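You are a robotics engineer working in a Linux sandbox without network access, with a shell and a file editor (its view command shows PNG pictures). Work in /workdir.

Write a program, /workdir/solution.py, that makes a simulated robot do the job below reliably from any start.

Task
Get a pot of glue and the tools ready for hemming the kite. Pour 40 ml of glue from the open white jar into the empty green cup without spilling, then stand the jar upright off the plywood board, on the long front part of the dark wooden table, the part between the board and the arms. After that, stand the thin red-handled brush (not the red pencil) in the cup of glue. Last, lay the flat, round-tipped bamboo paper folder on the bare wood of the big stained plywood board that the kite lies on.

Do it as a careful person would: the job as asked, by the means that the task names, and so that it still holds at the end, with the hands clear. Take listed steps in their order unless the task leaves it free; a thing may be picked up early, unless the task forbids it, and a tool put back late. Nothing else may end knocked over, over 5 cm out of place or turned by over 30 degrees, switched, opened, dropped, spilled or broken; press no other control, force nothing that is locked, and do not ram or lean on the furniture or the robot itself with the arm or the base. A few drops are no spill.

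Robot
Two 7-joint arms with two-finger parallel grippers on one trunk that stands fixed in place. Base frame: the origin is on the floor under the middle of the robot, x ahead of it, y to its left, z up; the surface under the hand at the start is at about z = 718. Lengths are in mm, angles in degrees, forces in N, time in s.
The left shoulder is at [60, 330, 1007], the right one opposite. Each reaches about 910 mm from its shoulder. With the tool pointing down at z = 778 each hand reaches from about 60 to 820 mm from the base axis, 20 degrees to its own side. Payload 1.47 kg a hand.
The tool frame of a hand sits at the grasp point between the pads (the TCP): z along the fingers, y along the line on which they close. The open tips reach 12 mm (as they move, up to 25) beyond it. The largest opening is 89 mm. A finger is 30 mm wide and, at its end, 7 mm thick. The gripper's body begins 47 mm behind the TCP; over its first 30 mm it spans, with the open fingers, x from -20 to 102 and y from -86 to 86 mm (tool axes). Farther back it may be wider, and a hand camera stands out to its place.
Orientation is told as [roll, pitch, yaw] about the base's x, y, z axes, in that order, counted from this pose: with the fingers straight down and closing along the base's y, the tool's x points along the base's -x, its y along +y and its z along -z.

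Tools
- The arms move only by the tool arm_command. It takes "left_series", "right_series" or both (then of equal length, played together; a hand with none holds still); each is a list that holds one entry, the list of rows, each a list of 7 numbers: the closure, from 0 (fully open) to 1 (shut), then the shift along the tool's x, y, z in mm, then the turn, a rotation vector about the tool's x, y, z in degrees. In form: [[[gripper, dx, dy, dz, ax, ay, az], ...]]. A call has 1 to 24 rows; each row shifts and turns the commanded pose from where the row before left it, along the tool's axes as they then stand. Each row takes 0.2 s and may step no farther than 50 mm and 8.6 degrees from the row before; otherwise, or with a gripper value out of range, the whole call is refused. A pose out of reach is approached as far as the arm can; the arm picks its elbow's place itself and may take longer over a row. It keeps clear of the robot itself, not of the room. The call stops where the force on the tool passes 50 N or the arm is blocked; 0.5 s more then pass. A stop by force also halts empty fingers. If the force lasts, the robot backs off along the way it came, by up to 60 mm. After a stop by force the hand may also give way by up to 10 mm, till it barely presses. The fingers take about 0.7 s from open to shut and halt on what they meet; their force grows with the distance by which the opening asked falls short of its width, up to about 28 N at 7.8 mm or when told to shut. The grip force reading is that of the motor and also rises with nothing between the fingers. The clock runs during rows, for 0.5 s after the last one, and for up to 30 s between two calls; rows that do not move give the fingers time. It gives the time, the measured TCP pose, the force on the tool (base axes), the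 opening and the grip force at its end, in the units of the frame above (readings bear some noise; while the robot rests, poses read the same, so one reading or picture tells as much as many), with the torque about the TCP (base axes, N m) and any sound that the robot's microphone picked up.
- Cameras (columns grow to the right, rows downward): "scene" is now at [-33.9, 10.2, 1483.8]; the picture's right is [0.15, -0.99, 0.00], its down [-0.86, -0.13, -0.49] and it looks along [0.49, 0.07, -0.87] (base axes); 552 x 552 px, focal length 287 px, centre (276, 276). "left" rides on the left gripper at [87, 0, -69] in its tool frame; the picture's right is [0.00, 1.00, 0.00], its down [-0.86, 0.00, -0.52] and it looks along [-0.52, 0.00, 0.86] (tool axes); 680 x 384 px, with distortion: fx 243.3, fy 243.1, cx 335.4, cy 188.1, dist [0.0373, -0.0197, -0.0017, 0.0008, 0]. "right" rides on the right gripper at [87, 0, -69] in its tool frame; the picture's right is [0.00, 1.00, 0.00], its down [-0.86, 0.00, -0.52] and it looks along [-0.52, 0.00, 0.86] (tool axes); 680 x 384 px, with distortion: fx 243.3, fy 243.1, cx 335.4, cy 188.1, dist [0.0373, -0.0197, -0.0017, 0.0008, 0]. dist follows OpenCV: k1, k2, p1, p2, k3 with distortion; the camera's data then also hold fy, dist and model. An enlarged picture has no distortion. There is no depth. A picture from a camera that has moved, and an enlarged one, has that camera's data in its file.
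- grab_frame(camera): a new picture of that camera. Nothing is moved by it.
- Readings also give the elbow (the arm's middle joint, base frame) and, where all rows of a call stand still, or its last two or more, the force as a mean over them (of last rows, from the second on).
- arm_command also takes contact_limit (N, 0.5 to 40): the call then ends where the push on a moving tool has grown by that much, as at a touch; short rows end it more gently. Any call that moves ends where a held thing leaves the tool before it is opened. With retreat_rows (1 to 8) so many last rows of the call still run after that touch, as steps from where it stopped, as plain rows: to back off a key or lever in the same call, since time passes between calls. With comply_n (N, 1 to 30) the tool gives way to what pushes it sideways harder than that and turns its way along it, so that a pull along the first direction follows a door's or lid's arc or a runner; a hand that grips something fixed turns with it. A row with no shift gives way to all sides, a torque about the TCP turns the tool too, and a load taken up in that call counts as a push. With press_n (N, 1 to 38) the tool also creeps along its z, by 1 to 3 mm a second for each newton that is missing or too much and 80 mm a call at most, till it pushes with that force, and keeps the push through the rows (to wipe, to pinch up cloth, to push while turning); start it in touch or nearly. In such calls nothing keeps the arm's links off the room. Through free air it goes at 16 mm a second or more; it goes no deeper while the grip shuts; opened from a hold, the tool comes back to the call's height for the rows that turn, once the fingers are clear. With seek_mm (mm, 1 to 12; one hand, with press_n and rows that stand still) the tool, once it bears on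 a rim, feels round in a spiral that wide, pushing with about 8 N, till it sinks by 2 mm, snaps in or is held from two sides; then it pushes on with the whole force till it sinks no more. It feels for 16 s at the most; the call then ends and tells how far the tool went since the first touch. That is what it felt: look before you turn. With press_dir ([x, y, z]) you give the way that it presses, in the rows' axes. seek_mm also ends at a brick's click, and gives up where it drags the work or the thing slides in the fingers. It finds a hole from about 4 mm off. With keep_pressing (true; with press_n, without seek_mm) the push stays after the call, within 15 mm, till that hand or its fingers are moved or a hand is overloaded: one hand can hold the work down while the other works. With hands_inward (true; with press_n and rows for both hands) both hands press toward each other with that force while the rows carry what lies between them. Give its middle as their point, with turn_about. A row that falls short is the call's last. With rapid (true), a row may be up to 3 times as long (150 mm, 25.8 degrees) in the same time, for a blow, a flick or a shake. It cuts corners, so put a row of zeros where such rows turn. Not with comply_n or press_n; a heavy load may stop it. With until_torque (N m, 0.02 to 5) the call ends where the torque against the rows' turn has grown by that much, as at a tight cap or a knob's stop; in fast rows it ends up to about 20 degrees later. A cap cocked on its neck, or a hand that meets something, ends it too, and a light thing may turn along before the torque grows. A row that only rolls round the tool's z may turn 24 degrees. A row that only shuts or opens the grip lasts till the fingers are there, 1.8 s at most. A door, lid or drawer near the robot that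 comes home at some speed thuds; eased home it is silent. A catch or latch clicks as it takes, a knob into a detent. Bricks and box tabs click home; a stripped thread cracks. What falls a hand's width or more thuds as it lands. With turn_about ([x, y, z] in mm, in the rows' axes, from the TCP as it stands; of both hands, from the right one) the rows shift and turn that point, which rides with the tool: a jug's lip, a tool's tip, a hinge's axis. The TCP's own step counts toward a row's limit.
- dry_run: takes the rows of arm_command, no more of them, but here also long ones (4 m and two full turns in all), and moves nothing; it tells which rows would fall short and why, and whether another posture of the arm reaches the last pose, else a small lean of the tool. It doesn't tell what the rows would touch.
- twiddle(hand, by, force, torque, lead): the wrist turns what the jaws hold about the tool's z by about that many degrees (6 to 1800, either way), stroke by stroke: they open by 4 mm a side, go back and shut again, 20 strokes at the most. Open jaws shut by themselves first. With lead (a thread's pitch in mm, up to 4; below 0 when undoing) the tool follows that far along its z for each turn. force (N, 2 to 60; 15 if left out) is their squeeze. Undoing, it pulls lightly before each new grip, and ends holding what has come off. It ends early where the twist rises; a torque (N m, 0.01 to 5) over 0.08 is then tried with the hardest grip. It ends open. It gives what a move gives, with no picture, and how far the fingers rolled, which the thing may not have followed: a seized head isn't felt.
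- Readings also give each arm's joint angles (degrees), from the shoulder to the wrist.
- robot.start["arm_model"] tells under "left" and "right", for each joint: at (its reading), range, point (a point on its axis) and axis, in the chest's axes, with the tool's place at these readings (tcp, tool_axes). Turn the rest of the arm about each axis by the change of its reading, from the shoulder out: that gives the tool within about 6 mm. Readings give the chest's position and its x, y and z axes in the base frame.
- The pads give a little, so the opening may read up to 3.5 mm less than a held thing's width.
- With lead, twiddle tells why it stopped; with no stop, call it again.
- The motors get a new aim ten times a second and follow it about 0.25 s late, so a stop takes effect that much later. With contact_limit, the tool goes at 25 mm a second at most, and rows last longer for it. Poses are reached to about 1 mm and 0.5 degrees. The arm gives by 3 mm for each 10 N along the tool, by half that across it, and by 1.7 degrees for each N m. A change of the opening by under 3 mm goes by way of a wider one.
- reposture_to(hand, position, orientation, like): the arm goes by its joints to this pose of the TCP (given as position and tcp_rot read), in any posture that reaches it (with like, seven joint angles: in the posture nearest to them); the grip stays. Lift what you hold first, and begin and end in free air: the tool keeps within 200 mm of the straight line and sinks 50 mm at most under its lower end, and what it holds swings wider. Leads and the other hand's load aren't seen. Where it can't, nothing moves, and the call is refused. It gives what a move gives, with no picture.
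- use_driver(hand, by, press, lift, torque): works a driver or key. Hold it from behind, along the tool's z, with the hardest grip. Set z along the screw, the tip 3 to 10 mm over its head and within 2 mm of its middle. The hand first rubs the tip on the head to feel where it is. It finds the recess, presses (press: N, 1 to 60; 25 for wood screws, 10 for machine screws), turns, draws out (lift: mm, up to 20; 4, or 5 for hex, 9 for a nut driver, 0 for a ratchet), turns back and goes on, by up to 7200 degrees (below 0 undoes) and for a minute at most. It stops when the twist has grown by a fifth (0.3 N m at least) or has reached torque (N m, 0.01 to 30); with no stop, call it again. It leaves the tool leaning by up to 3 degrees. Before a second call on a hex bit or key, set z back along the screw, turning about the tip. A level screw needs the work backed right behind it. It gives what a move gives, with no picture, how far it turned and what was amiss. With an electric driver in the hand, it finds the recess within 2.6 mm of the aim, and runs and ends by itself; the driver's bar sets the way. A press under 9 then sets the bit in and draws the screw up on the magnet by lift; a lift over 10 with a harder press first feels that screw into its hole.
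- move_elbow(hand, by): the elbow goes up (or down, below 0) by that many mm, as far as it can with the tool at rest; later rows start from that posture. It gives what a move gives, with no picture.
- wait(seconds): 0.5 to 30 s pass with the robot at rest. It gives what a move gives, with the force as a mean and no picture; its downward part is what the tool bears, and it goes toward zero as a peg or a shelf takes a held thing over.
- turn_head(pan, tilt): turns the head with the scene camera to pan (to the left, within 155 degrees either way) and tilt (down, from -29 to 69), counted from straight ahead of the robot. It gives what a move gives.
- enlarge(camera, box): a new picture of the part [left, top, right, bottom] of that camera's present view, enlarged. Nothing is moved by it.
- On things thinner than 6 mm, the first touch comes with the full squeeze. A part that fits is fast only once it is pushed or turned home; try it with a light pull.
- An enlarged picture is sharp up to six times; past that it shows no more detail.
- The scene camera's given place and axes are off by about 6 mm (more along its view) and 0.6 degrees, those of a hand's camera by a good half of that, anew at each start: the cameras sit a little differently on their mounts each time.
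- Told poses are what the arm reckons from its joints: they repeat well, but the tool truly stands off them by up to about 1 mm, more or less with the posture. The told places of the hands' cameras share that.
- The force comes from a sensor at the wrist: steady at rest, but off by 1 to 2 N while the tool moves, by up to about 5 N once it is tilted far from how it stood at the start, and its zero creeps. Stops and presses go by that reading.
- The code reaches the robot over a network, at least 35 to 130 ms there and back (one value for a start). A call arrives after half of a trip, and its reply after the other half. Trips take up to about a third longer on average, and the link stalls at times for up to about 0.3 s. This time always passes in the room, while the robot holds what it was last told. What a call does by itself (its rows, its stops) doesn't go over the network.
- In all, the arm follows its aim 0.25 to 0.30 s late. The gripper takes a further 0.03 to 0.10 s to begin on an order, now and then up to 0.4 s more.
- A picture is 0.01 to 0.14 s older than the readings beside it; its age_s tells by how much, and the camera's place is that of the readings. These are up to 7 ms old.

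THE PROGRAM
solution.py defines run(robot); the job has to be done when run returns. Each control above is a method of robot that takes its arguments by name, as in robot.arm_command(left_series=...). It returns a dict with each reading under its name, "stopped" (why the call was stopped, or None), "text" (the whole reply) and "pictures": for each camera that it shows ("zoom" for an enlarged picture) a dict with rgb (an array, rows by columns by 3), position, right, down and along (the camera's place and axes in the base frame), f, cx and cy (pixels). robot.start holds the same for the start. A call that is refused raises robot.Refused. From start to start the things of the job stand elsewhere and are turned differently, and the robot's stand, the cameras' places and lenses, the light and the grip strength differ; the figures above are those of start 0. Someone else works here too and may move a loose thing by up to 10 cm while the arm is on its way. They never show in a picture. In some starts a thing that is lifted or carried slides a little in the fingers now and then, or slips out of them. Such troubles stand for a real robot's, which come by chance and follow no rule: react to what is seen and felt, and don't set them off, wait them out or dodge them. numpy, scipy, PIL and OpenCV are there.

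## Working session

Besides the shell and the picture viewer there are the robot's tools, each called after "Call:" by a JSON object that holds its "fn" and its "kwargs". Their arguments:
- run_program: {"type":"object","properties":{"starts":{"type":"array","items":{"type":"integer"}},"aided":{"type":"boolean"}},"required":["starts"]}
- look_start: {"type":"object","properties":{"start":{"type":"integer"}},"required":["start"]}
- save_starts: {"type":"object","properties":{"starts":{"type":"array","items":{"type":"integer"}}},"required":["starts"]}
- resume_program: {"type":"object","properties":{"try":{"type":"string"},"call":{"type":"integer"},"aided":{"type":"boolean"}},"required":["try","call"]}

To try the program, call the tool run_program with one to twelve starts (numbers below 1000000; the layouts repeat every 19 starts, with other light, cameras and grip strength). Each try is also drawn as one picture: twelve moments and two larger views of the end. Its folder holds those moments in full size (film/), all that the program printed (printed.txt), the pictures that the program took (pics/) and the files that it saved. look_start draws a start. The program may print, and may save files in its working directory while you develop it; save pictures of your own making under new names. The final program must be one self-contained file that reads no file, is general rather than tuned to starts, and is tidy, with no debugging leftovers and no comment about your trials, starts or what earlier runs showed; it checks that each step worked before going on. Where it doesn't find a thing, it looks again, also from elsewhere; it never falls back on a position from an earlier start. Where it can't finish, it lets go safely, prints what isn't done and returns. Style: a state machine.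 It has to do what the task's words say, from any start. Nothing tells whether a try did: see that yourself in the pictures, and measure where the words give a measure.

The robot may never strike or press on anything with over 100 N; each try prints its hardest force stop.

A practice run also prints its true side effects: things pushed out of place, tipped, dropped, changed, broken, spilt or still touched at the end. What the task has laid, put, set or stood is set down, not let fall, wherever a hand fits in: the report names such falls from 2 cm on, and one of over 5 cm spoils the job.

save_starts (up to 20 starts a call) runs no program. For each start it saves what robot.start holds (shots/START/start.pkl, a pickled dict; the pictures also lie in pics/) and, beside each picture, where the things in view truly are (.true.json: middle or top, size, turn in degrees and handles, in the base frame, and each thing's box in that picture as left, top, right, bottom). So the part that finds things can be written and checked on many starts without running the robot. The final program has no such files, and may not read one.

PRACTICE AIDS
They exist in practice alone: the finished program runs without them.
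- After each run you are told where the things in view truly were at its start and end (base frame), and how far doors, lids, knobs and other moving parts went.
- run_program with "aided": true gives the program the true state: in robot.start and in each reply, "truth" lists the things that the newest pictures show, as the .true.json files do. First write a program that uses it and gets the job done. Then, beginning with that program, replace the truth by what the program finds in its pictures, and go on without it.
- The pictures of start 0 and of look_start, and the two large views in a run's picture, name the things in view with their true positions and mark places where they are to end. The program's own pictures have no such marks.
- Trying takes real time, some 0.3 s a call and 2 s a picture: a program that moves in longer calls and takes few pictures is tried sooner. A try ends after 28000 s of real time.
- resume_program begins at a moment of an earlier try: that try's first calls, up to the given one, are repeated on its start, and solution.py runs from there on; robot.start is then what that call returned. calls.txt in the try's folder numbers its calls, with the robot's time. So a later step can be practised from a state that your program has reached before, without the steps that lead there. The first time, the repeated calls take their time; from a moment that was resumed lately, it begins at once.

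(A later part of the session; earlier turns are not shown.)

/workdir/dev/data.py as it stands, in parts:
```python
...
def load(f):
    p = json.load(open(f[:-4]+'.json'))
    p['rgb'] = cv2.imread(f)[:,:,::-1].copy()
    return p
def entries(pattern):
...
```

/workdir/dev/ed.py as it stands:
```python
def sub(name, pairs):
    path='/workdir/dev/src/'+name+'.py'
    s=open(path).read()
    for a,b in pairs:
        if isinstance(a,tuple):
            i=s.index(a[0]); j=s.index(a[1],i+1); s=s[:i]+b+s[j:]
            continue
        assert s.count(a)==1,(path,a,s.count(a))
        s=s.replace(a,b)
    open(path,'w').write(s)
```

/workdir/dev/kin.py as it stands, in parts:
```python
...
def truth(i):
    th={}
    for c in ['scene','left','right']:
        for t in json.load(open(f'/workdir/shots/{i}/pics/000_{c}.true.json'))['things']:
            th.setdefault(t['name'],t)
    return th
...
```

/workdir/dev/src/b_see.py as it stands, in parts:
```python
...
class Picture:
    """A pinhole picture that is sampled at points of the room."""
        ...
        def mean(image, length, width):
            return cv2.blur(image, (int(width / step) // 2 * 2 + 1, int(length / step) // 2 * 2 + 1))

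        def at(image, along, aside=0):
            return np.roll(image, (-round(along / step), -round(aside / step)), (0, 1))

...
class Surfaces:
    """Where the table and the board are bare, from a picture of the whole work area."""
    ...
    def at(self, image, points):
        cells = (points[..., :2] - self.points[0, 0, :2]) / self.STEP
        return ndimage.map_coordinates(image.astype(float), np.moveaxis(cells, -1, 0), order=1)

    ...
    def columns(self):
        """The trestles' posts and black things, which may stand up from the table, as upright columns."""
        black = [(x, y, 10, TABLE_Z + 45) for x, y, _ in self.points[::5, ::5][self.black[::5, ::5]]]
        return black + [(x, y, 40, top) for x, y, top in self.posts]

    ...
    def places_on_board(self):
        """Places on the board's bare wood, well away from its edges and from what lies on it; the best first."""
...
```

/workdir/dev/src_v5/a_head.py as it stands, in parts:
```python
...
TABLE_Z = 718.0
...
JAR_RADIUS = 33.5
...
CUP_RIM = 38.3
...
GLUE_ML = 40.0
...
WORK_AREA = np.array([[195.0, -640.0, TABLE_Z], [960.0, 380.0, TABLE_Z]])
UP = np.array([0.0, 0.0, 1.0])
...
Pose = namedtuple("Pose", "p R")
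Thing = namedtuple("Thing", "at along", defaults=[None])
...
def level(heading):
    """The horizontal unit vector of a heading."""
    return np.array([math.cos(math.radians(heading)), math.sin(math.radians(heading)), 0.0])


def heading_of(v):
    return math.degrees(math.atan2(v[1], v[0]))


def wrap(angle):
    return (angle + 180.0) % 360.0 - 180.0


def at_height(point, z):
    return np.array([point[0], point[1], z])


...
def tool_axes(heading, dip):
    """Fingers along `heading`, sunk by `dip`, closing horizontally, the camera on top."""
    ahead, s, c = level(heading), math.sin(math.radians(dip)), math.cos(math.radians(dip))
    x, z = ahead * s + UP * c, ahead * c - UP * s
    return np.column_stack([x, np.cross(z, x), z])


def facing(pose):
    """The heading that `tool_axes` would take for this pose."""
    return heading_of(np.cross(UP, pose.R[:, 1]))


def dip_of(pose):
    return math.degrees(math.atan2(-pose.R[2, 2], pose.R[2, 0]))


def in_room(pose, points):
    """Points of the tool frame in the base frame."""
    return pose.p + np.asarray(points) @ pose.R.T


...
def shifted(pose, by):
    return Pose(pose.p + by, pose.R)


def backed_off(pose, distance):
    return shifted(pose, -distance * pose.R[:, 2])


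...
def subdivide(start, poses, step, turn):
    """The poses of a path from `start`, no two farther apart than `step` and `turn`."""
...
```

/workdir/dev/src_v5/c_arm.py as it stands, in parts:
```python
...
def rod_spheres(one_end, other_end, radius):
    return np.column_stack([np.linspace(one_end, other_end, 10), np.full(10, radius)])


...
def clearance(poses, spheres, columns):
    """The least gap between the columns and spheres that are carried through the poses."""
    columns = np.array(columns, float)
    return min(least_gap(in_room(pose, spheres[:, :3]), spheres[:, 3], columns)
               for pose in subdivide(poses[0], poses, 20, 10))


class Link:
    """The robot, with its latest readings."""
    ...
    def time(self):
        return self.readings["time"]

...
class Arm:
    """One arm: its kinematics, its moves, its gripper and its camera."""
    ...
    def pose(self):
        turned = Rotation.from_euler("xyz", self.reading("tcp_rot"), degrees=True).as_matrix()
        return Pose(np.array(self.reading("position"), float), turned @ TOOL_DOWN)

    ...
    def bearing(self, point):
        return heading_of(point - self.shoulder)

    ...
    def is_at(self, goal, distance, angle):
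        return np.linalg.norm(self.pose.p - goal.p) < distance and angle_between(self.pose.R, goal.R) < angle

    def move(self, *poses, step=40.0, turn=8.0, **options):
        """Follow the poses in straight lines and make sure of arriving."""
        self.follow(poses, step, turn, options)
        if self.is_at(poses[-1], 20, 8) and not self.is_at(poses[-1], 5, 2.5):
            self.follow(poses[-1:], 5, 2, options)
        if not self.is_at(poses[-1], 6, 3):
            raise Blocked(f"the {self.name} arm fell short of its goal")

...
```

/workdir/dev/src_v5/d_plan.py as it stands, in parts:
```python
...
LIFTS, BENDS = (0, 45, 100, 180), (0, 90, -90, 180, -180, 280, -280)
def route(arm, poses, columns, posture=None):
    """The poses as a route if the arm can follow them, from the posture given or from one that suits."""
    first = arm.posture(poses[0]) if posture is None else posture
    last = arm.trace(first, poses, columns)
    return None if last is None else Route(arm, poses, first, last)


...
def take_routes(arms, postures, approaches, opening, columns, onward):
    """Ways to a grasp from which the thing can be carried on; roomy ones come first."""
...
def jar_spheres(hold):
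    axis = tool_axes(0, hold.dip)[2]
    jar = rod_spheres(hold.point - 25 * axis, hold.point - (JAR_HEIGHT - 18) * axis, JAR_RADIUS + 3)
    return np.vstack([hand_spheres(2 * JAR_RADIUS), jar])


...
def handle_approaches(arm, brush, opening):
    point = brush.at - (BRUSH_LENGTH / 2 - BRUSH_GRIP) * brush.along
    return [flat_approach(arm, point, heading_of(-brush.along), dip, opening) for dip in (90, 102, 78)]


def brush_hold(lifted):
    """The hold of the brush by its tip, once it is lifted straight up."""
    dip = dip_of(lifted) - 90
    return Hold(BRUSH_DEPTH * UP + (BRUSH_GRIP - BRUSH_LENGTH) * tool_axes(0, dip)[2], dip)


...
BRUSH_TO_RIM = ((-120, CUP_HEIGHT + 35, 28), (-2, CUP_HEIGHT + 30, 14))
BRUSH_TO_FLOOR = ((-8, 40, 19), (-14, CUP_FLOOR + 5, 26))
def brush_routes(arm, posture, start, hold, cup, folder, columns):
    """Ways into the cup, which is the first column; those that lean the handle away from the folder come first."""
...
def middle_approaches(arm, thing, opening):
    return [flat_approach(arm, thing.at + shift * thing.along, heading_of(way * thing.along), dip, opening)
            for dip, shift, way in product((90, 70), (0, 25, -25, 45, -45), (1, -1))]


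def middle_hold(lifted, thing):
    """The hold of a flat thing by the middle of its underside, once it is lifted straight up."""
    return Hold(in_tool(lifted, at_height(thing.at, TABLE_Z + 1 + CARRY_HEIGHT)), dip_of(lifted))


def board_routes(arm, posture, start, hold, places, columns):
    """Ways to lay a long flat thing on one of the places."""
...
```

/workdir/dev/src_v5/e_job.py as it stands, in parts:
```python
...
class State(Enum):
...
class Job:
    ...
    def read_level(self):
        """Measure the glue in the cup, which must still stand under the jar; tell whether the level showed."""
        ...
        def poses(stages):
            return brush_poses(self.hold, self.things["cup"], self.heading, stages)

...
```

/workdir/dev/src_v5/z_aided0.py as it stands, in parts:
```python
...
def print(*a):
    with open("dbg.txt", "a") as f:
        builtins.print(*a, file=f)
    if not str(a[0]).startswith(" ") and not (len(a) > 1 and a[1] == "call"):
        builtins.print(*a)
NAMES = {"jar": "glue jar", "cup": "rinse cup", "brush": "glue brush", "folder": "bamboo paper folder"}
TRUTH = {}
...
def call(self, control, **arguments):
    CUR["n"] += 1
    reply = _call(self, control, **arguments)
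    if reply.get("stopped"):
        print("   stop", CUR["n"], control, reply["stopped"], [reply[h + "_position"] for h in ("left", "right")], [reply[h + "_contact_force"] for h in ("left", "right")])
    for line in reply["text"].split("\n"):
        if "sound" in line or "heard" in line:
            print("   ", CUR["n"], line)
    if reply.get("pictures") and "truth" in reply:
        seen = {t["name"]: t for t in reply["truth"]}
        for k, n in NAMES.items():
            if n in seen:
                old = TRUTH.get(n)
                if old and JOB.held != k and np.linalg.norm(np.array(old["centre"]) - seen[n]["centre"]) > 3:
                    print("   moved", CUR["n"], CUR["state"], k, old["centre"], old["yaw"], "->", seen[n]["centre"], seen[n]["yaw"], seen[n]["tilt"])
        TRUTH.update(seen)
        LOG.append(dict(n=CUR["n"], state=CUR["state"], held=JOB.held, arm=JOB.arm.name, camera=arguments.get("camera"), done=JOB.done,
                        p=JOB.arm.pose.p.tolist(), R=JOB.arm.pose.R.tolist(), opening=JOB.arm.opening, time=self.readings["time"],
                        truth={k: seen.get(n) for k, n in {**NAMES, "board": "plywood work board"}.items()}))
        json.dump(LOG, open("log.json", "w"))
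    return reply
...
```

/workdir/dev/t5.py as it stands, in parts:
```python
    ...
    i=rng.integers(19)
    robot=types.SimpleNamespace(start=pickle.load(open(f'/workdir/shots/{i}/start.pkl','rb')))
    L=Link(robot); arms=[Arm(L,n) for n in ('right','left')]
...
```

```bash
cd /workdir; python3 - <<'EOF'
import sys; sys.path.insert(0,'dev')
from ed import sub
sub('a_head',[('FRONT_PART = 555.0\n','FRONT_PART = 555.0\nGAP_X, GAP_END_Y = 588.0, -30.0\n')])
sub('d_plan',[
('LIFTS, BENDS = (0, 45, 100, 180), (0, 90, -90, 180, -180, 280, -280)\n',
 'LIFTS = (0, 45, 100, 180)\nDETOURS = [(bend, 0) for bend in (0, 90, -90, 180, -180, 280, -280)] + [(0, 55), (0, -55)]\n'),
(('def glide(start','def lip_of'),'''def glide(start, goal, lift, bend, twist, spin):
    """A path from one pose to another that turns by `spin`.

    On the way it arches up by `lift`, bows to the left by `bend` and turns there and back by `twist`.
    """
    left, shares = level(heading_of(goal.p - start.p) + 90), np.linspace(0, 1, 9)
    heading, dip, last_dip = facing(start), dip_of(start), dip_of(goal)
    return [Pose(start.p + k * (goal.p - start.p) + bend * bow * left + math.sqrt(bow) * lift * UP,
                 tool_axes(heading + k * spin + math.sqrt(bow) * twist, dip + k * (last_dip - dip)))
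            for k, bow in zip(shares, np.sin(math.pi * shares))]


def along_gap(poses, rod):
    """At how many of the poses a carried rod lies along the gap between table and board, through which it would fit."""
    ends = np.array([in_room(pose, rod[[0, -1], :3]) for pose in poses])
    return np.clip((65 - abs(ends[..., 0] - GAP_X).max(1)) / 25, 0, 1) @ (ends[..., 1].mean(1) < GAP_END_Y)


def carry_routes(arm, posture, start, endings, spheres, columns, rod=None, has_room=lambda ending: True):
    """Ways to carry a thing over the table to one of the endings, which are lists of poses.

    Low and short ways and early endings come first, and those that take a thin rod across the gap, not along it.
    """
    room = min(30, clearance([start], spheres, columns) - 2)
    nearest_x = min(start.p[0], WORK_AREA[0, 0]) - 5

    @cache
    def is_usable(index):
        ending = endings[index]
        return clearance(ending[:1], spheres, columns) > room and has_room(ending) and route(arm, ending, columns)

    options = []
    for index, (goal, *rest) in enumerate(endings):
        turn, descent = wrap(facing(goal) - facing(start)), max(0.0, start.p[2] - goal.p[2])
        for (bend, twist), spin in product(DETOURS, (turn, turn - math.copysign(360, turn))):
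            cost = abs(bend) / 45 + abs(twist) / 25 + abs(spin) / 70 + 12 * index / len(endings)
            if rod is not None:
                cost += 4 * along_gap(glide(start, goal, 0, bend, twist, spin) + rest, rod)
            options += [(cost + max(lift - descent / 2, lift / 10) / 4, index, lift, bend, twist, spin) for lift in LIFTS]
    for _, index, *shape in sorted(options):
        if is_usable(index):
            path = glide(start, endings[index][0], *shape)
            if min(pose.p[0] for pose in path) > nearest_x and clearance(path, spheres, columns) > room:
                yield route(arm, path + endings[index], columns, posture)


'''),
('''    return carry_routes(arm, arm.joints, arm.pose, endings, jar_spheres(hold), columns,
                        lambda ending:''','''    return carry_routes(arm, arm.joints, arm.pose, endings, jar_spheres(hold), columns,
                        has_room=lambda ending:'''),
('''            endings.append([shifted(poses[0], raise_by * UP), *poses[1:], backed_off(poses[-1], 70)])
    return carry_routes(arm, posture, start, endings, spheres, columns)''','''            endings.append([shifted(poses[0], raise_by * UP), *poses[1:], backed_off(poses[-1], 70)])
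    return carry_routes(arm, posture, start, endings, spheres, columns, rod)'''),
('''    return carry_routes(arm, posture, start, endings, spheres, columns,
                        lambda ending: clearance(ending[1:]''','''    return carry_routes(arm, posture, start, endings, spheres, columns, rod,
                        has_room=lambda ending: clearance(ending[1:]'''),
('CUP_FLOOR + 5, 26','CUP_FLOOR + 7, 26'),
])
sub('e_job',[
('''        if self.read_level() and self.glue > GLUE_ML + 14:
            self.tilts = []
        elif not self.tilts and self.link.time < self.pour_ends:
''','''        believable = self.glue + MOST_ML_PER_LOOK
        if self.read_level() and min(self.glue, believable) > GLUE_ML + 1:
            return State.CHECK_LEVEL
        if not self.tilts and self.link.time < self.pour_ends:
'''),
('''        arm.move(*poses(BRUSH_TO_RIM[-1:] + BRUSH_TO_FLOOR), step=8, contact_limit=4)
''','''        way_in = poses(BRUSH_TO_RIM[-1:] + BRUSH_TO_FLOOR)
        try:
            arm.move(*way_in, step=8, contact_limit=4)
        except Blocked:
            has_met_floor = arm.is_at(way_in[-1], 15, 5)
            if not has_met_floor:
                raise
'''),
])
sub('a_head',[('ML_PER_DEGREE = 2.5\n','ML_PER_DEGREE, MOST_ML_PER_LOOK = 2.5, 8.0\n')])
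EOF
cat > dev/t8.py <<'EOF'
import pickle, time, types, sys
sys.path.insert(0,'/workdir/dev')
from kin import truth
from data import *
new=''.join(open('/workdir/dev/src/'+n+'.py').read() for n in ('a_head','b_see','c_arm','d_plan'))
exec(new); _gap=along_gap
if sys.argv[2]=='old': exec(open('/workdir/dev/src_v5/d_plan.py').read())
SURF={}
for e in entries('010*'):
    if e['camera']=='scene' and e['state']=='SURVEY' and e['k']==1 and e['done']==3: SURF.setdefault(e['truth']['board']['top'][1],e)
SURF={k:Surfaces(Picture(load(e['file']))) for k,e in SURF.items()}
what=sys.argv[1]; tot=[]
for i in range(19):
    robot=types.SimpleNamespace(start=pickle.load(open(f'/workdir/shots/{i}/start.pkl','rb')))
    L=Link(robot); arms=[Arm(L,n) for n in ('right','left')]
    T=truth(i); yb=T['plywood work board']['top'][1]; S=SURF[yb]
    def th(n): return Thing(at_height(T[n]['centre'],719 if 'jar' in n else 718), level(T[n]['yaw']))
    jar,cup,br,fo=map(th,('glue jar','rinse cup','glue brush','bamboo paper folder'))
    cols=[(*cup.at[:2],CUP_RIM,803)]+S.columns()
    cols.append((min(cup.at[0]-130,480),cup.at[1]+200,JAR_RADIUS,812))
    if what=='brush':
        t=br; app=lambda a:handle_approaches(a,t,38); op=38; on=lambda a,q,gr:brush_routes(a,q,gr,brush_hold(gr),cup,fo,cols)
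        rod=rod_spheres([-137,0,22],[36,0,22],4)
    else:
        lean=level(arms[0].bearing(cup.at)+70); t=fo; cols+=[(*(cup.at + o * lean)[:2], 0.3 * o, TABLE_Z + 50 + 1.25 * o) for o in (40, 60, 80)]
        pl=S.places_on_board(); app=lambda a:middle_approaches(a,t,50); op=50; on=lambda a,q,gr:board_routes(a,q,gr,middle_hold(gr,t),pl,cols)
        rod=rod_spheres([-70,0,22],[70,0,22],4)
    t0=time.time(); r=next(take_routes(arms,[None]*2,app,op,cols,on),None); t0=time.time()-t0
    if r is None: print(i,'none'); continue
    st=shifted(r.poses[-1],42*UP); c=next(filter(None,on(r.arm,r.last_posture,st)))
    P=subdivide(st,c.poses[:-1] if what=='folder' else c.poses[:-3],25,7)
    ends=np.array([in_room(p,rod[[0,-1],:3]) for p in P]); bad=(abs(ends[...,0]-588).max(1)<45)&(ends[...,1].mean(1)<yb+120)
    g=c.poses[:9]
    print(i,yb,r.arm.name,'at',t.at[:2].round(),round(heading_of(t.along)),'cup',cup.at[:2],'rows',len(P),'bad',bad.sum(),'end',c.poses[9].p[:2].round(),'head',[round(facing(p)) for p in g[::4]],'ang',round(wrap(facing(g[-1])-r.arm.bearing(cup.at))),'zmax',round(max(p.p[2] for p in g)),'t',round(t0,1))
    tot.append((len(P),bad.sum()))
print(np.sum(tot,0))
EOF
(python3 dev/t8.py brush old > /tmp/o1 &  python3 dev/t8.py brush new > /tmp/o2; wait); cat /tmp/o1 /tmp/o2
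```

```text
0 -180.0 right at [ 677. -249.] -84 cup [528.  60.] rows 25 bad 7 end [ 593. -122.] head [96, 103, 110] ang 70 zmax 788 t 0.1
1 -280.0 right at [ 627. -349.] 93 cup [510. -57.] rows 49 bad 4 end [ 548. -246.] head [-87, 7, 101] ang 70 zmax 788 t 0.1
2 -280.0 right at [ 694. -445.] 90 cup [564. -68.] rows 41 bad 0 end [ 490. -246.] head [-90, -11, 67] ang 40 zmax 788 t 0.1
3 -180.0 right at [ 661. -213.] 78 cup [417.  80.] rows 57 bad 7 end [582. -20.] head [-102, 23, 149] ang 100 zmax 788 t 0.1
4 -230.0 right at [ 673. -248.] -85 cup [528.  18.] rows 25 bad 10 end [ 583. -167.] head [95, 101, 107] ang 70 zmax 788 t 0.1
5 -230.0 right at [ 695. -368.] -69 cup [557. -12.] rows 25 bad 11 end [ 599. -200.] head [111, 107, 103] ang 70 zmax 788 t 0.1
6 -280.0 right at [678. -75.] -83 cup [474. -81.] rows 33 bad 7 end [ 511. -270.] head [97, 99, 101] ang 70 zmax 788 t 0.1
7 -230.0 right at [ 656. -344.] -40 cup [366.  -5.] rows 33 bad 0 end [ 453. -177.] head [140, 128, 117] ang 70 zmax 788 t 0.1
8 -230.0 right at [ 659. -314.] 91 cup [501.  -2.] rows 49 bad 6 end [ 556. -187.] head [-89, 9, 107] ang 70 zmax 788 t 0.1
9 -230.0 right at [ 649. -291.] 124 cup [525.  17.] rows 41 bad 15 end [ 580. -168.] head [-56, 25, 107] ang 70 zmax 788 t 0.1
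10 -180.0 right at [ 668. -268.] -108 cup [495.  20.] rows 25 bad 6 end [ 557. -163.] head [72, 90, 109] ang 70 zmax 788 t 0.1
11 -230.0 right at [ 632. -151.] 68 cup [504. -15.] rows 49 bad 11 end [ 555. -201.] head [-112, -3, 105] ang 70 zmax 788 t 0.1
12 -230.0 right at [ 645. -303.] 79 cup [546.  -3.] rows 49 bad 17 end [ 592. -190.] head [-101, 1, 104] ang 70 zmax 788 t 0.1
13 -230.0 right at [ 636. -218.] -79 cup [519. -26.] rows 25 bad 12 end [ 564. -214.] head [101, 102, 104] ang 70 zmax 788 t 0.1
14 -230.0 right at [ 626. -157.] 81 cup [325.  -9.] rows 49 bad 4 end [ 423. -175.] head [-99, 11, 120] ang 70 zmax 788 t 0.1
15 -230.0 right at [682.  33.] -80 cup [555. -23.] rows 33 bad 13 end [ 595. -217.] head [100, 101, 102] ang 70 zmax 787 t 0.1
16 -280.0 right at [ 718. -416.] 93 cup [330. -37.] rows 49 bad 0 end [ 419. -208.] head [-87, 15, 117] ang 70 zmax 788 t 0.1
17 -230.0 right at [630. -94.] 103 cup [492.  14.] rows 49 bad 9 end [ 599. -147.] head [-77, 23, 124] ang 85 zmax 788 t 0.1
18 -180.0 right at [657.  13.] 92 cup [369.  70.] rows 49 bad 0 end [472. -93.] head [-88, 17, 122] ang 70 zmax 788 t 0.1
[755 139]
0 -180.0 right at [ 677. -249.] -84 cup [528.  60.] rows 25 bad 0 end [638. -98.] head [96, 110, 125] ang 85 zmax 788 t 0.1
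1 -280.0 right at [ 627. -349.] 93 cup [510. -57.] rows 49 bad 1 end [ 497. -250.] head [-87, 0, 86] ang 55 zmax 788 t 0.1
2 -280.0 right at [ 694. -445.] 90 cup [564. -68.] rows 41 bad 0 end [ 490. -246.] head [-90, -11, 67] ang 40 zmax 788 t 0.1
3 -180.0 right at [ 661. -213.] 78 cup [417.  80.] rows 57 bad 0 end [582. -20.] head [-102, 23, 149] ang 100 zmax 788 t 0.2
4 -230.0 right at [ 673. -248.] -85 cup [528.  18.] rows 25 bad 0 end [ 629. -146.] head [95, 108, 122] ang 85 zmax 788 t 0.1
5 -230.0 right at [ 695. -368.] -69 cup [557. -12.] rows 41 bad 0 end [ 499. -196.] head [111, 147, 73] ang 40 zmax 788 t 0.1
6 -280.0 right at [678. -75.] -83 cup [474. -81.] rows 39 bad 0 end [ 511. -270.] head [97, 44, 101] ang 70 zmax 788 t 0.1
7 -230.0 right at [ 656. -344.] -40 cup [366.  -5.] rows 33 bad 0 end [ 453. -177.] head [140, 128, 117] ang 70 zmax 788 t 0.1
8 -230.0 right at [ 659. -314.] 91 cup [501.  -2.] rows 49 bad 0 end [ 507. -195.] head [-89, 1, 92] ang 55 zmax 788 t 0.1
9 -230.0 right at [ 649. -291.] 124 cup [525.  17.] rows 41 bad 0 end [ 531. -176.] head [-56, 18, 92] ang 55 zmax 788 t 0.1
10 -180.0 right at [ 668. -268.] -108 cup [495.  20.] rows 38 bad 0 end [ 508. -173.] head [72, 28, 94] ang 55 zmax 788 t 0.1
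11 -230.0 right at [ 632. -151.] 68 cup [504. -15.] rows 57 bad 0 end [ 641. -151.] head [-112, 12, 135] ang 100 zmax 788 t 0.3
12 -230.0 right at [ 645. -303.] 79 cup [546.  -3.] rows 49 bad 1 end [ 493. -188.] head [-101, 41, 74] ang 40 zmax 788 t 0.1
13 -230.0 right at [ 636. -218.] -79 cup [519. -26.] rows 37 bad 0 end [ 514. -219.] head [101, 150, 89] ang 55 zmax 788 t 0.1
14 -230.0 right at [ 626. -157.] 81 cup [325.  -9.] rows 53 bad 5 end [ 423. -175.] head [-99, 66, 120] ang 70 zmax 788 t 0.2
15 -230.0 right at [682.  33.] -80 cup [555. -23.] rows 33 bad 2 end [ 644. -199.] head [100, 108, 117] ang 85 zmax 787 t 0.1
16 -280.0 right at [ 718. -416.] 93 cup [330. -37.] rows 49 bad 0 end [ 419. -208.] head [-87, 15, 117] ang 70 zmax 788 t 0.1
17 -230.0 right at [630. -94.] 103 cup [492.  14.] rows 49 bad 0 end [ 504. -179.] head [-77, 8, 94] ang 55 zmax 788 t 0.2
18 -180.0 right at [657.  13.] 92 cup [369.  70.] rows 49 bad 0 end [472. -93.] head [-88, 17, 122] ang 70 zmax 788 t 0.1
[814   9]
```

```bash
cd /workdir; (python3 dev/t8.py folder old > /tmp/o1 &  python3 dev/t8.py folder new > /tmp/o2; wait); cat /tmp/o1 /tmp/o2; (python3 dev/t5.py brush 1 60 100 45 > /tmp/o1 & python3 dev/t5.py folder 1 60 100 45 > /tmp/o2; wait); cat /tmp/o1 /tmp/o2
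```

```text
0 -180.0 right at [ 488. -126.] -5 cup [528.  60.] rows 20 bad 0 end [674. -42.] head [-5, -48, -90] ang -130 zmax 785 t 0.1
1 -280.0 right at [ 341. -164.] -176 cup [510. -57.] rows 20 bad 2 end [ 674. -262.] head [-176, 137, 90] ang 59 zmax 785 t 0.1
2 -280.0 right at [ 465. -119.] -82 cup [564. -68.] rows 20 bad 5 end [ 674. -287.] head [-82, -86, -90] ang -117 zmax 785 t 0.1
3 -180.0 right at [511.  93.] -101 cup [417.  80.] rows 20 bad 0 end [674.   3.] head [-101, -96, -90] ang -139 zmax 785 t 0.1
4 -230.0 right at [ 378. -330.] -99 cup [528.  18.] rows 28 bad 3 end [694. -22.] head [-99, -110, -120] ang -157 zmax 785 t 0.1
5 -230.0 right at [369.  30.] -177 cup [557. -12.] rows 28 bad 3 end [ 674. -242.] head [-177, 136, 90] ang 57 zmax 785 t 0.2
6 -280.0 right at [ 322. -359.] -144 cup [474. -81.] rows 28 bad 0 end [694. -62.] head [-144, -132, -120] ang -151 zmax 785 t 0.1
7 -230.0 right at [ 264. -219.] -37 cup [366.  -5.] rows 28 bad 0 end [694. -22.] head [-37, -78, -120] ang -167 zmax 785 t 0.1
8 -230.0 right at [ 441. -195.] -107 cup [501.  -2.] rows 20 bad 0 end [694. -22.] head [-107, -114, -120] ang -157 zmax 785 t 0.1
9 -230.0 left at [ 311. -230.] -170 cup [525.  17.] rows 20 bad 0 end [654. -62.] head [-170, -130, -90] ang -56 zmax 785 t 1.8
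10 -180.0 left at [ 347. -256.] -157 cup [495.  20.] rows 20 bad 3 end [674. -42.] head [-157, -124, -90] ang -55 zmax 785 t 0.1
11 -230.0 right at [ 239. -169.] -40 cup [504. -15.] rows 28 bad 4 end [ 674. -242.] head [-40, -65, -90] ang -125 zmax 785 t 0.1
12 -230.0 right at [ 438. -130.] 151 cup [546.  -3.] rows 20 bad 2 end [ 674. -242.] head [151, 121, 90] ang 56 zmax 785 t 0.1
13 -230.0 right at [344. -85.] 57 cup [519. -26.] rows 24 bad 4 end [ 674. -242.] head [57, 74, 90] ang 56 zmax 785 t 0.1
14 -230.0 left at [ 230. -267.] 78 cup [325.  -9.] rows 28 bad 0 end [694. -22.] head [78, 69, 60] ang 112 zmax 785 t 0.1
15 -230.0 right at [280. -97.] 22 cup [555. -23.] rows 28 bad 3 end [ 674. -242.] head [22, 56, 90] ang 58 zmax 785 t 0.1
16 -280.0 right at [ 334. -262.] -159 cup [330. -37.] rows 20 bad 2 end [ 674. -262.] head [-159, -124, -90] ang -137 zmax 785 t 0.1
17 -230.0 right at [ 338. -138.] 117 cup [492.  14.] rows 20 bad 3 end [ 674. -242.] head [117, 104, 90] ang 51 zmax 785 t 0.1
18 -180.0 right at [494. -64.] 86 cup [369.  70.] rows 12 bad 0 end [674. -42.] head [86, 88, 90] ang 38 zmax 785 t 0.1
[432  34]
0 -180.0 right at [ 488. -126.] -5 cup [528.  60.] rows 20 bad 0 end [ 714. -202.] head [-5, 28, 60] ang 20 zmax 785 t 0.4
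1 -280.0 right at [ 341. -164.] -176 cup [510. -57.] rows 44 bad 0 end [ 674. -262.] head [-176, 47, -90] ang -121 zmax 785 t 0.4
2 -280.0 right at [ 465. -119.] -82 cup [564. -68.] rows 28 bad 0 end [ 706. -260.] head [-82, -11, 60] ang 33 zmax 785 t 0.4
3 -180.0 right at [511.  93.] -101 cup [417.  80.] rows 36 bad 0 end [674. -87.] head [-101, -6, 90] ang 41 zmax 785 t 0.4
4 -230.0 right at [ 378. -330.] -99 cup [528.  18.] rows 28 bad 0 end [694. -22.] head [-99, -20, 60] ang 23 zmax 785 t 0.3
5 -230.0 right at [369.  30.] -177 cup [557. -12.] rows 44 bad 0 end [ 674. -242.] head [-177, 47, -90] ang -123 zmax 785 t 0.9
6 -280.0 right at [ 322. -359.] -144 cup [474. -81.] rows 28 bad 0 end [694. -62.] head [-144, -132, -120] ang -151 zmax 785 t 0.3
7 -230.0 right at [ 264. -219.] -37 cup [366.  -5.] rows 28 bad 0 end [694. -22.] head [-37, 12, 60] ang 13 zmax 785 t 0.3
8 -230.0 right at [ 441. -195.] -107 cup [501.  -2.] rows 36 bad 0 end [ 674. -242.] head [-107, -8, 90] ang 53 zmax 785 t 0.3
9 -230.0 left at [ 311. -230.] -170 cup [525.  17.] rows 30 bad 0 end [654. -62.] head [-170, 175, -90] ang -56 zmax 785 t 2.1
10 -180.0 left at [ 347. -256.] -157 cup [495.  20.] rows 29 bad 0 end [674. -42.] head [-157, -178, -90] ang -55 zmax 785 t 0.3
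11 -230.0 right at [ 239. -169.] -40 cup [504. -15.] rows 32 bad 0 end [ 674. -242.] head [-40, -10, -90] ang -125 zmax 785 t 0.3
12 -230.0 right at [ 438. -130.] 151 cup [546.  -3.] rows 28 bad 0 end [ 674. -242.] head [151, 176, 90] ang 56 zmax 785 t 0.3
13 -230.0 right at [344. -85.] 57 cup [519. -26.] rows 26 bad 0 end [ 694. -242.] head [57, 4, 60] ang 26 zmax 785 t 0.3
14 -230.0 left at [ 230. -267.] 78 cup [325.  -9.] rows 33 bad 0 end [694. -22.] head [78, 14, 60] ang 112 zmax 785 t 0.3
15 -230.0 right at [280. -97.] 22 cup [555. -23.] rows 33 bad 0 end [ 674. -242.] head [22, 1, 90] ang 58 zmax 785 t 0.3
16 -280.0 right at [ 334. -262.] -159 cup [330. -37.] rows 36 bad 0 end [694. -62.] head [-159, -50, 60] ang 13 zmax 785 t 0.3
17 -230.0 right at [ 338. -138.] 117 cup [492.  14.] rows 27 bad 0 end [ 694. -242.] head [117, 33, 60] ang 21 zmax 785 t 0.3
18 -180.0 right at [494. -64.] 86 cup [369.  70.] rows 18 bad 0 end [674.  -2.] head [86, 88, 90] ang 38 zmax 785 t 0.3
[584   0]
(reloc True 0.3) POST 15 -230.0 right [625.  86.] 9 17
POST 15 -230.0 left [730.  72.] -10 5
(reloc True 0.5) (reloc True 12.9) POST 18 -180.0 right [643.  95.] 91 -5
brush bad 0 of 60 time q50/90/max [0.1 0.3 0.5]
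folder bad 0 of 60 time q50/90/max [0.3  0.91 3.6 ]
```

```bash
cd /workdir; sed 's#/workdir/dev/src/#/workdir/dev/src_v5/#' dev/t5.py > /tmp/t5old.py; (python3 /tmp/t5old.py brush 1 60 100 45 > /tmp/o1 & python3 dev/t5.py jar 1 40 100 45 > /tmp/o2; wait); cat /tmp/o1 /tmp/o2; python3 - <<'EOF'
import sys
sys.path.insert(0,'/workdir/dev')
from data import *
exec(''.join(open('/workdir/dev/src/'+n+'.py').read() for n in ('a_head','b_see')))
SURF={}
for e in entries('010*'):
    if e['camera']=='scene' and e['state']=='SURVEY' and e['k']==1 and e['done']==3:
        print(e['run'],e['truth']['board']['top'][1],np.round(Surfaces(Picture(load(e['file']))).posts).tolist())
EOF
```

```text
(reloc True 0.1) POST 15 -230.0 right [625.  86.] 9 14
POST 15 -230.0 left [730.  72.] -10 5
(reloc True 0.3) (reloc True 12.1) POST 18 -180.0 right [643.  95.] 91 -5
brush bad 0 of 60 time q50/90/max [0.1 0.1 0.4]
POST 8 -230.0 left [829.  48.] 1 33
POST 15 -230.0 left [849.  28.] -2 31
POST 5 -230.0 left [841.  15.] 3 32
jar bad 0 of 40 time q50/90/max [0.1  0.21 5.7 ]
010_start20 -280.0 [[676.0, 133.0, 758.0]]
010_start21 -280.0 [[676.0, 121.0, 758.0]]
010_start23 -230.0 [[673.0, 161.0, 758.0]]
010_start24 -230.0 [[682.0, 155.0, 758.0]]
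010_start25 -280.0 [[679.0, 100.0, 758.0]]
010_start25 -280.0 [[679.0, 100.0, 758.0]]
010_start25 -280.0 [[679.0, 100.0, 758.0]]
010_start26 -230.0 [[691.0, 169.0, 758.0]]
010_start28 -230.0 [[676.0, 177.0, 758.0]]
010_start30 -230.0 [[672.0, 155.0, 758.0]]
010_start30 -230.0 [[673.0, 154.0, 758.0]]
010_start30 -230.0 [[673.0, 154.0, 758.0]]
010_start32 -230.0 [[646.0, -566.0, 758.0], [684.0, 184.0, 758.0]]
010_start33 -230.0 [[677.0, 165.0, 758.0]]
010_start37 -180.0 [[655.0, -555.0, 758.0], [699.0, 215.0, 758.0]]
010_start37 -180.0 [[653.0, -557.0, 758.0], [698.0, 215.0, 758.0]]
```

```bash
cd /workdir; python3 - <<'EOF'
import json
for t in json.load(open('shots/4/pics/000_scene.true.json')) if isinstance(json.load(open('shots/4/pics/000_scene.true.json')),list) else json.load(open('shots/4/pics/000_scene.true.json')).values():
    print(str(t)[:260])
EOF
grep -l "held thing left" runs/*/dbg.txt | while read f; do echo "$f: $(grep -B3 'stop.*held thing left' $f | grep -E '^(BRING|LAY|STAND|TAKE|SET|POUR|PUT|MOVE)' | tail -1 | cut -c1-20) $(grep 'stop.*held thing left' $f | sed 's/the held thing.*commanded//' | cut -c1-110)"; done; ls runs | wc -l
```

```text
0.0
[{'name': 'glue jar', 'centre': [703.0, -32.0, 766.0], 'size': [68.0, 67.0, 92.0], 'yaw': 21.0, 'tilt': 0, 'foot_top_z': [720.0, 812.0], 'box': [283, 207, 303, 237]}, {'name': 'rinse cup', 'centre': [528.0, 18.0, 761.0], 'size': [78.0, 76.0, 85.0], 'yaw': -101
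runs/010_start30/dbg.txt: LAY_FOLDER: the left    stop 88 reposture_to stopped (left hand):  pose is now the measured one [[373.3, -172.8, 972.7], [301.9, -5
LAY_FOLDER: the left arm was stopped: stopped (left hand):  pose is now the measured one
runs/010_start36/dbg.txt: TAKE_JAR: the right     stop 20 arm_command stopped in row 5 (right hand):  pose is now the measured one [[300.0, 530.3, 1079.9], [
TAKE_JAR: the right arm was stopped: stopped in row 5 (right hand):  pose is now the measured one
runs/014_start14/dbg.txt: BRING_BRUSH: the rig    stop 109 arm_command stopped in row 24 (right hand):  [488.1, -190.5, 787.3] [0.2, 0.1, 0.2]
BRING_BRUSH: the right arm was stopped: stopped in row 24 (right hand):  pose is now the measured one
runs/014_start25/dbg.txt: SET_JAR_DOWN: the ri    stop 80 arm_command stopped in row 9 (right hand):   [412.2, 59.8, 911.1] [-0.6, 2.3, 0.0]
SET_JAR_DOWN: the right arm was stopped: stopped in row 9 (right hand):  pose is now the measured one
runs/014_start30/dbg.txt: BRING_BRUSH: the rig    stop 89 arm_command stopped in row 24 (right hand):  [572.7, -267.7, 787.5] [-0.3, -0.4, 0.2]
BRING_BRUSH: the right arm was stopped: stopped in row 24 (right hand):  pose is now the measured one
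runs/014_start36/dbg.txt: LAY_FOLDER: the righ    stop 98 arm_command stopped in row 16 (right hand):  [535.1, -132.1, 861.3] [-0.1, -0.2, 0.2]
BRING_BRUSH: the right arm was stopped: stopped in row 16 (right hand):  pose is now the measured one
   stop 160 arm_command stopped in row 7 (right hand):   [418.1, -165.2, 785.7] [0.3, -0.7, 0.1]
LAY_FOLDER: the right arm was stopped: stopped in row 7 (right hand):  pose is now the measured one
runs/015_start0/dbg.txt: BRING_BRUSH: the lef    stop 190 arm_command stopped in row 8 (left hand):  p [665.6, -9.9, 788.0] [-0.9, -0.4, 0.1]
BRING_BRUSH: the left arm was stopped: stopped in row 8 (left hand):  pose is now the measured one
runs/015_start25/dbg.txt: BRING_BRUSH: the lef    stop 86 arm_command stopped in row 2 (right hand):   [670.3, -28.2, 777.4] [0.7, 0.1, 0.2]
TAKE_BRUSH: the right arm was stopped: stopped in row 2 (right hand):  pose is now the measured one
   stop 114 arm_command stopped in row 11 (left hand):   [688.8, 50.3, 789.9] [0.0, 0.5, -0.3]
BRING_BRUSH: the left arm was stopped: stopped in row 11 (left hand):  pose is now the measured one
runs/015_start3/dbg.txt: BRING_BRUSH: the rig    stop 139 arm_command stopped in row 8 (right hand):   [638.8, -229.8, 788.8] [0.6, 0.4, -0.6]
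BRING_BRUSH: the right arm was stopped: stopped in row 8 (right hand):  pose is now the measured one
runs/016_start0/dbg.txt: BRING_BRUSH: the rig    stop 107 arm_command stopped in row 9 (right hand):   [606.4, -142.6, 788.0] [-0.1, -0.2, 0.0]
BRING_BRUSH: the right arm was stopped: stopped in row 9 (right hand):  pose is now the measured one
runs/016_start25/dbg.txt: LAY_FOLDER: the fold    stop 177 arm_command stopped in row 2 (right hand):   [675.0, -282.7, 760.1] [0.8, 0.1, 1.0]
RECOVER: the right arm was stopped: stopped in row 2 (right hand):  pose is now the measured one
runs/016_start3/dbg.txt: PUT_BACK: the right     stop 88 arm_command stopped in row 2 (right hand):   [650.2, -259.8, 780.3] [0.3, 0.9, 0.3]
TAKE_BRUSH: the right arm was stopped: stopped in row 2 (right hand):  pose is now the measured one
   stop 116 arm_command stopped in row 1 (right hand):   [650.9, -261.6, 784.0] [0.5, 0.1, -0.5]
PUT_BACK: the right arm was stopped: stopped in row 1 (right hand):  pose is now the measured one
runs/026_start111/dbg.txt: BRING_BRUSH: the rig    stop 103 arm_command stopped in row 11 (right hand):  [647.2, -405.5, 789.4] [-0.3, -0.6, -0.5]
BRING_BRUSH: the right arm was stopped: stopped in row 11 (right hand):  pose is now the measured one
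runs/026_start117/dbg.txt: BRING_BRUSH: the rig    stop 169 arm_command stopped in row 22 (right hand):  [619.0, -152.7, 789.2] [0.0, 0.5, 0.1]
BRING_BRUSH: the right arm was stopped: stopped in row 22 (right hand):  pose is now the measured one
runs/026_start127/dbg.txt: BRING_BRUSH: the rig    stop 124 arm_command stopped in row 14 (right hand):  [562.6, -196.7, 819.2] [0.6, -0.7, 0.9]
BRING_BRUSH: the right arm was stopped: stopped in row 14 (right hand):  pose is now the measured one
103
```

```bash
cd /workdir; python3 - <<'EOF'
import json
d=json.load(open('shots/4/pics/000_scene.true.json'))
for v in d.values():
    if isinstance(v,list):
        for t in v: print({k:x for k,x in t.items() if k!='box'})
EOF
```

```text
{'name': 'glue jar', 'centre': [703.0, -32.0, 766.0], 'size': [68.0, 67.0, 92.0], 'yaw': 21.0, 'tilt': 0, 'foot_top_z': [720.0, 812.0]}
{'name': 'rinse cup', 'centre': [528.0, 18.0, 761.0], 'size': [78.0, 76.0, 85.0], 'yaw': -101.0, 'tilt': 0, 'foot_top_z': [718.0, 803.0]}
{'name': 'bench front leaf', 'top': [375.0, 47.0, 718.0], 'size': [1190.0, 360.0], 'yaw': -90.0}
{'name': 'glue brush', 'centre': [673.0, -248.0, 723.0], 'size': [173.0, 13.0, 7.0], 'yaw': -85.0, 'tilt': 0, 'foot_top_z': [720.0, 727.0]}
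{'name': 'bamboo paper folder', 'centre': [378.0, -330.0, 721.0], 'size': [149.0, 22.0, 7.0], 'yaw': -99.0, 'tilt': 0, 'foot_top_z': [718.0, 725.0]}
{'name': 'plywood work board', 'top': [910.0, -230.0, 720.0], 'size': [640.0, 600.0], 'yaw': -90.0}
{'name': 'thread spool', 'centre': [485.0, 520.0, 739.0], 'size': [28.0, 28.0, 43.0], 'yaw': -90.0, 'tilt': 0, 'foot_top_z': [718.0, 761.0]}
{'name': 'clothes peg', 'centre': [495.0, 590.0, 723.0], 'size': [72.0, 12.0, 10.0], 'yaw': -70.0, 'tilt': 0, 'foot_top_z': [718.0, 728.0]}
{'name': 'clothes peg', 'centre': [570.0, 600.0, 723.0], 'size': [72.0, 12.0, 10.0], 'yaw': -20.0, 'tilt': 0, 'foot_top_z': [718.0, 728.0]}
{'name': 'paper offcut', 'centre': [490.0, -337.0, 720.0], 'corners': [[507.0, -380.0, 718.0], [499.0, -276.0, 718.0], [468.0, -298.0, 718.0], [495.0, -392.0, 718.0]], 'top_z': 725.0, 'own_corners': [[468.0, -298.0, 718.0], [478.0, -350.0, 722.0], [507.0, -380.0, 718.0], [499.0, -276.0, 718.0]], 'lies_open': 1.0}
{'name': 'paper offcut', 'centre': [522.0, -303.0, 719.0], 'corners': [[560.0, -308.0, 718.0], [500.0, -273.0, 718.0], [469.0, -296.0, 718.0], [558.0, -336.0, 718.0]], 'top_z': 721.0, 'own_corners': [[500.0, -273.0, 718.0], [469.0, -296.0, 718.0], [558.0, -336.0, 718.0], [555.0, -303.0, 718.0]], 'lies_open': 1.0}
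{'name': 'paper offcut', 'centre': [552.0, -270.0, 719.0], 'corners': [[567.0, -305.0, 718.0], [568.0, -246.0, 718.0], [547.0, -239.0, 718.0], [535.0, -294.0, 719.0]], 'top_z': 723.0, 'own_corners': [[532.0, -257.0, 723.0], [535.0, -294.0, 719.0], [567.0, -305.0, 718.0], [568.0, -246.0, 718.0]], 'lies_open': 1.0}
{'name': 'pencil', 'centre': [630.0, 540.0, 722.0], 'size': [172.0, 8.0, 8.0], 'yaw': -2.0, 'tilt': 0, 'foot_top_z': [718.0, 726.0]}
{'name': 'paper offcut', 'centre': [547.0, -364.0, 720.0], 'corners': [[559.0, -353.0, 718.0], [542.0, -339.0, 718.0], [533.0, -380.0, 718.0], [548.0, -384.0, 718.0]], 'top_z': 723.0, 'own_corners': [[542.0, -339.0, 718.0], [533.0, -380.0, 718.0], [558.0, -373.0, 720.0], [559.0, -353.0, 718.0]], 'lies_open': 1.0}
{'name': 'paper offcut', 'centre': [523.0, -385.0, 720.0], 'corners': [[545.0, -400.0, 718.0], [517.0, -370.0, 721.0], [502.0, -377.0, 719.0], [545.0, -400.0, 718.0]], 'top_z': 723.0, 'own_corners': [[502.0, -377.0, 719.0], [507.0, -387.0, 719.0], [545.0, -400.0, 718.0], [531.0, -378.0, 718.0]], 'lies_open': 1.0}
{'name': 'paper offcut', 'centre': [485.0, -408.0, 720.0], 'corners': [[511.0, -410.0, 718.0], [518.0, -395.0, 718.0], [449.0, -394.0, 718.0], [460.0, -420.0, 718.0]], 'top_z': 724.0, 'own_corners': [[449.0, -394.0, 718.0], [460.0, -420.0, 718.0], [494.0, -423.0, 721.0], [518.0, -395.0, 718.0]], 'lies_open': 1.0}
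```

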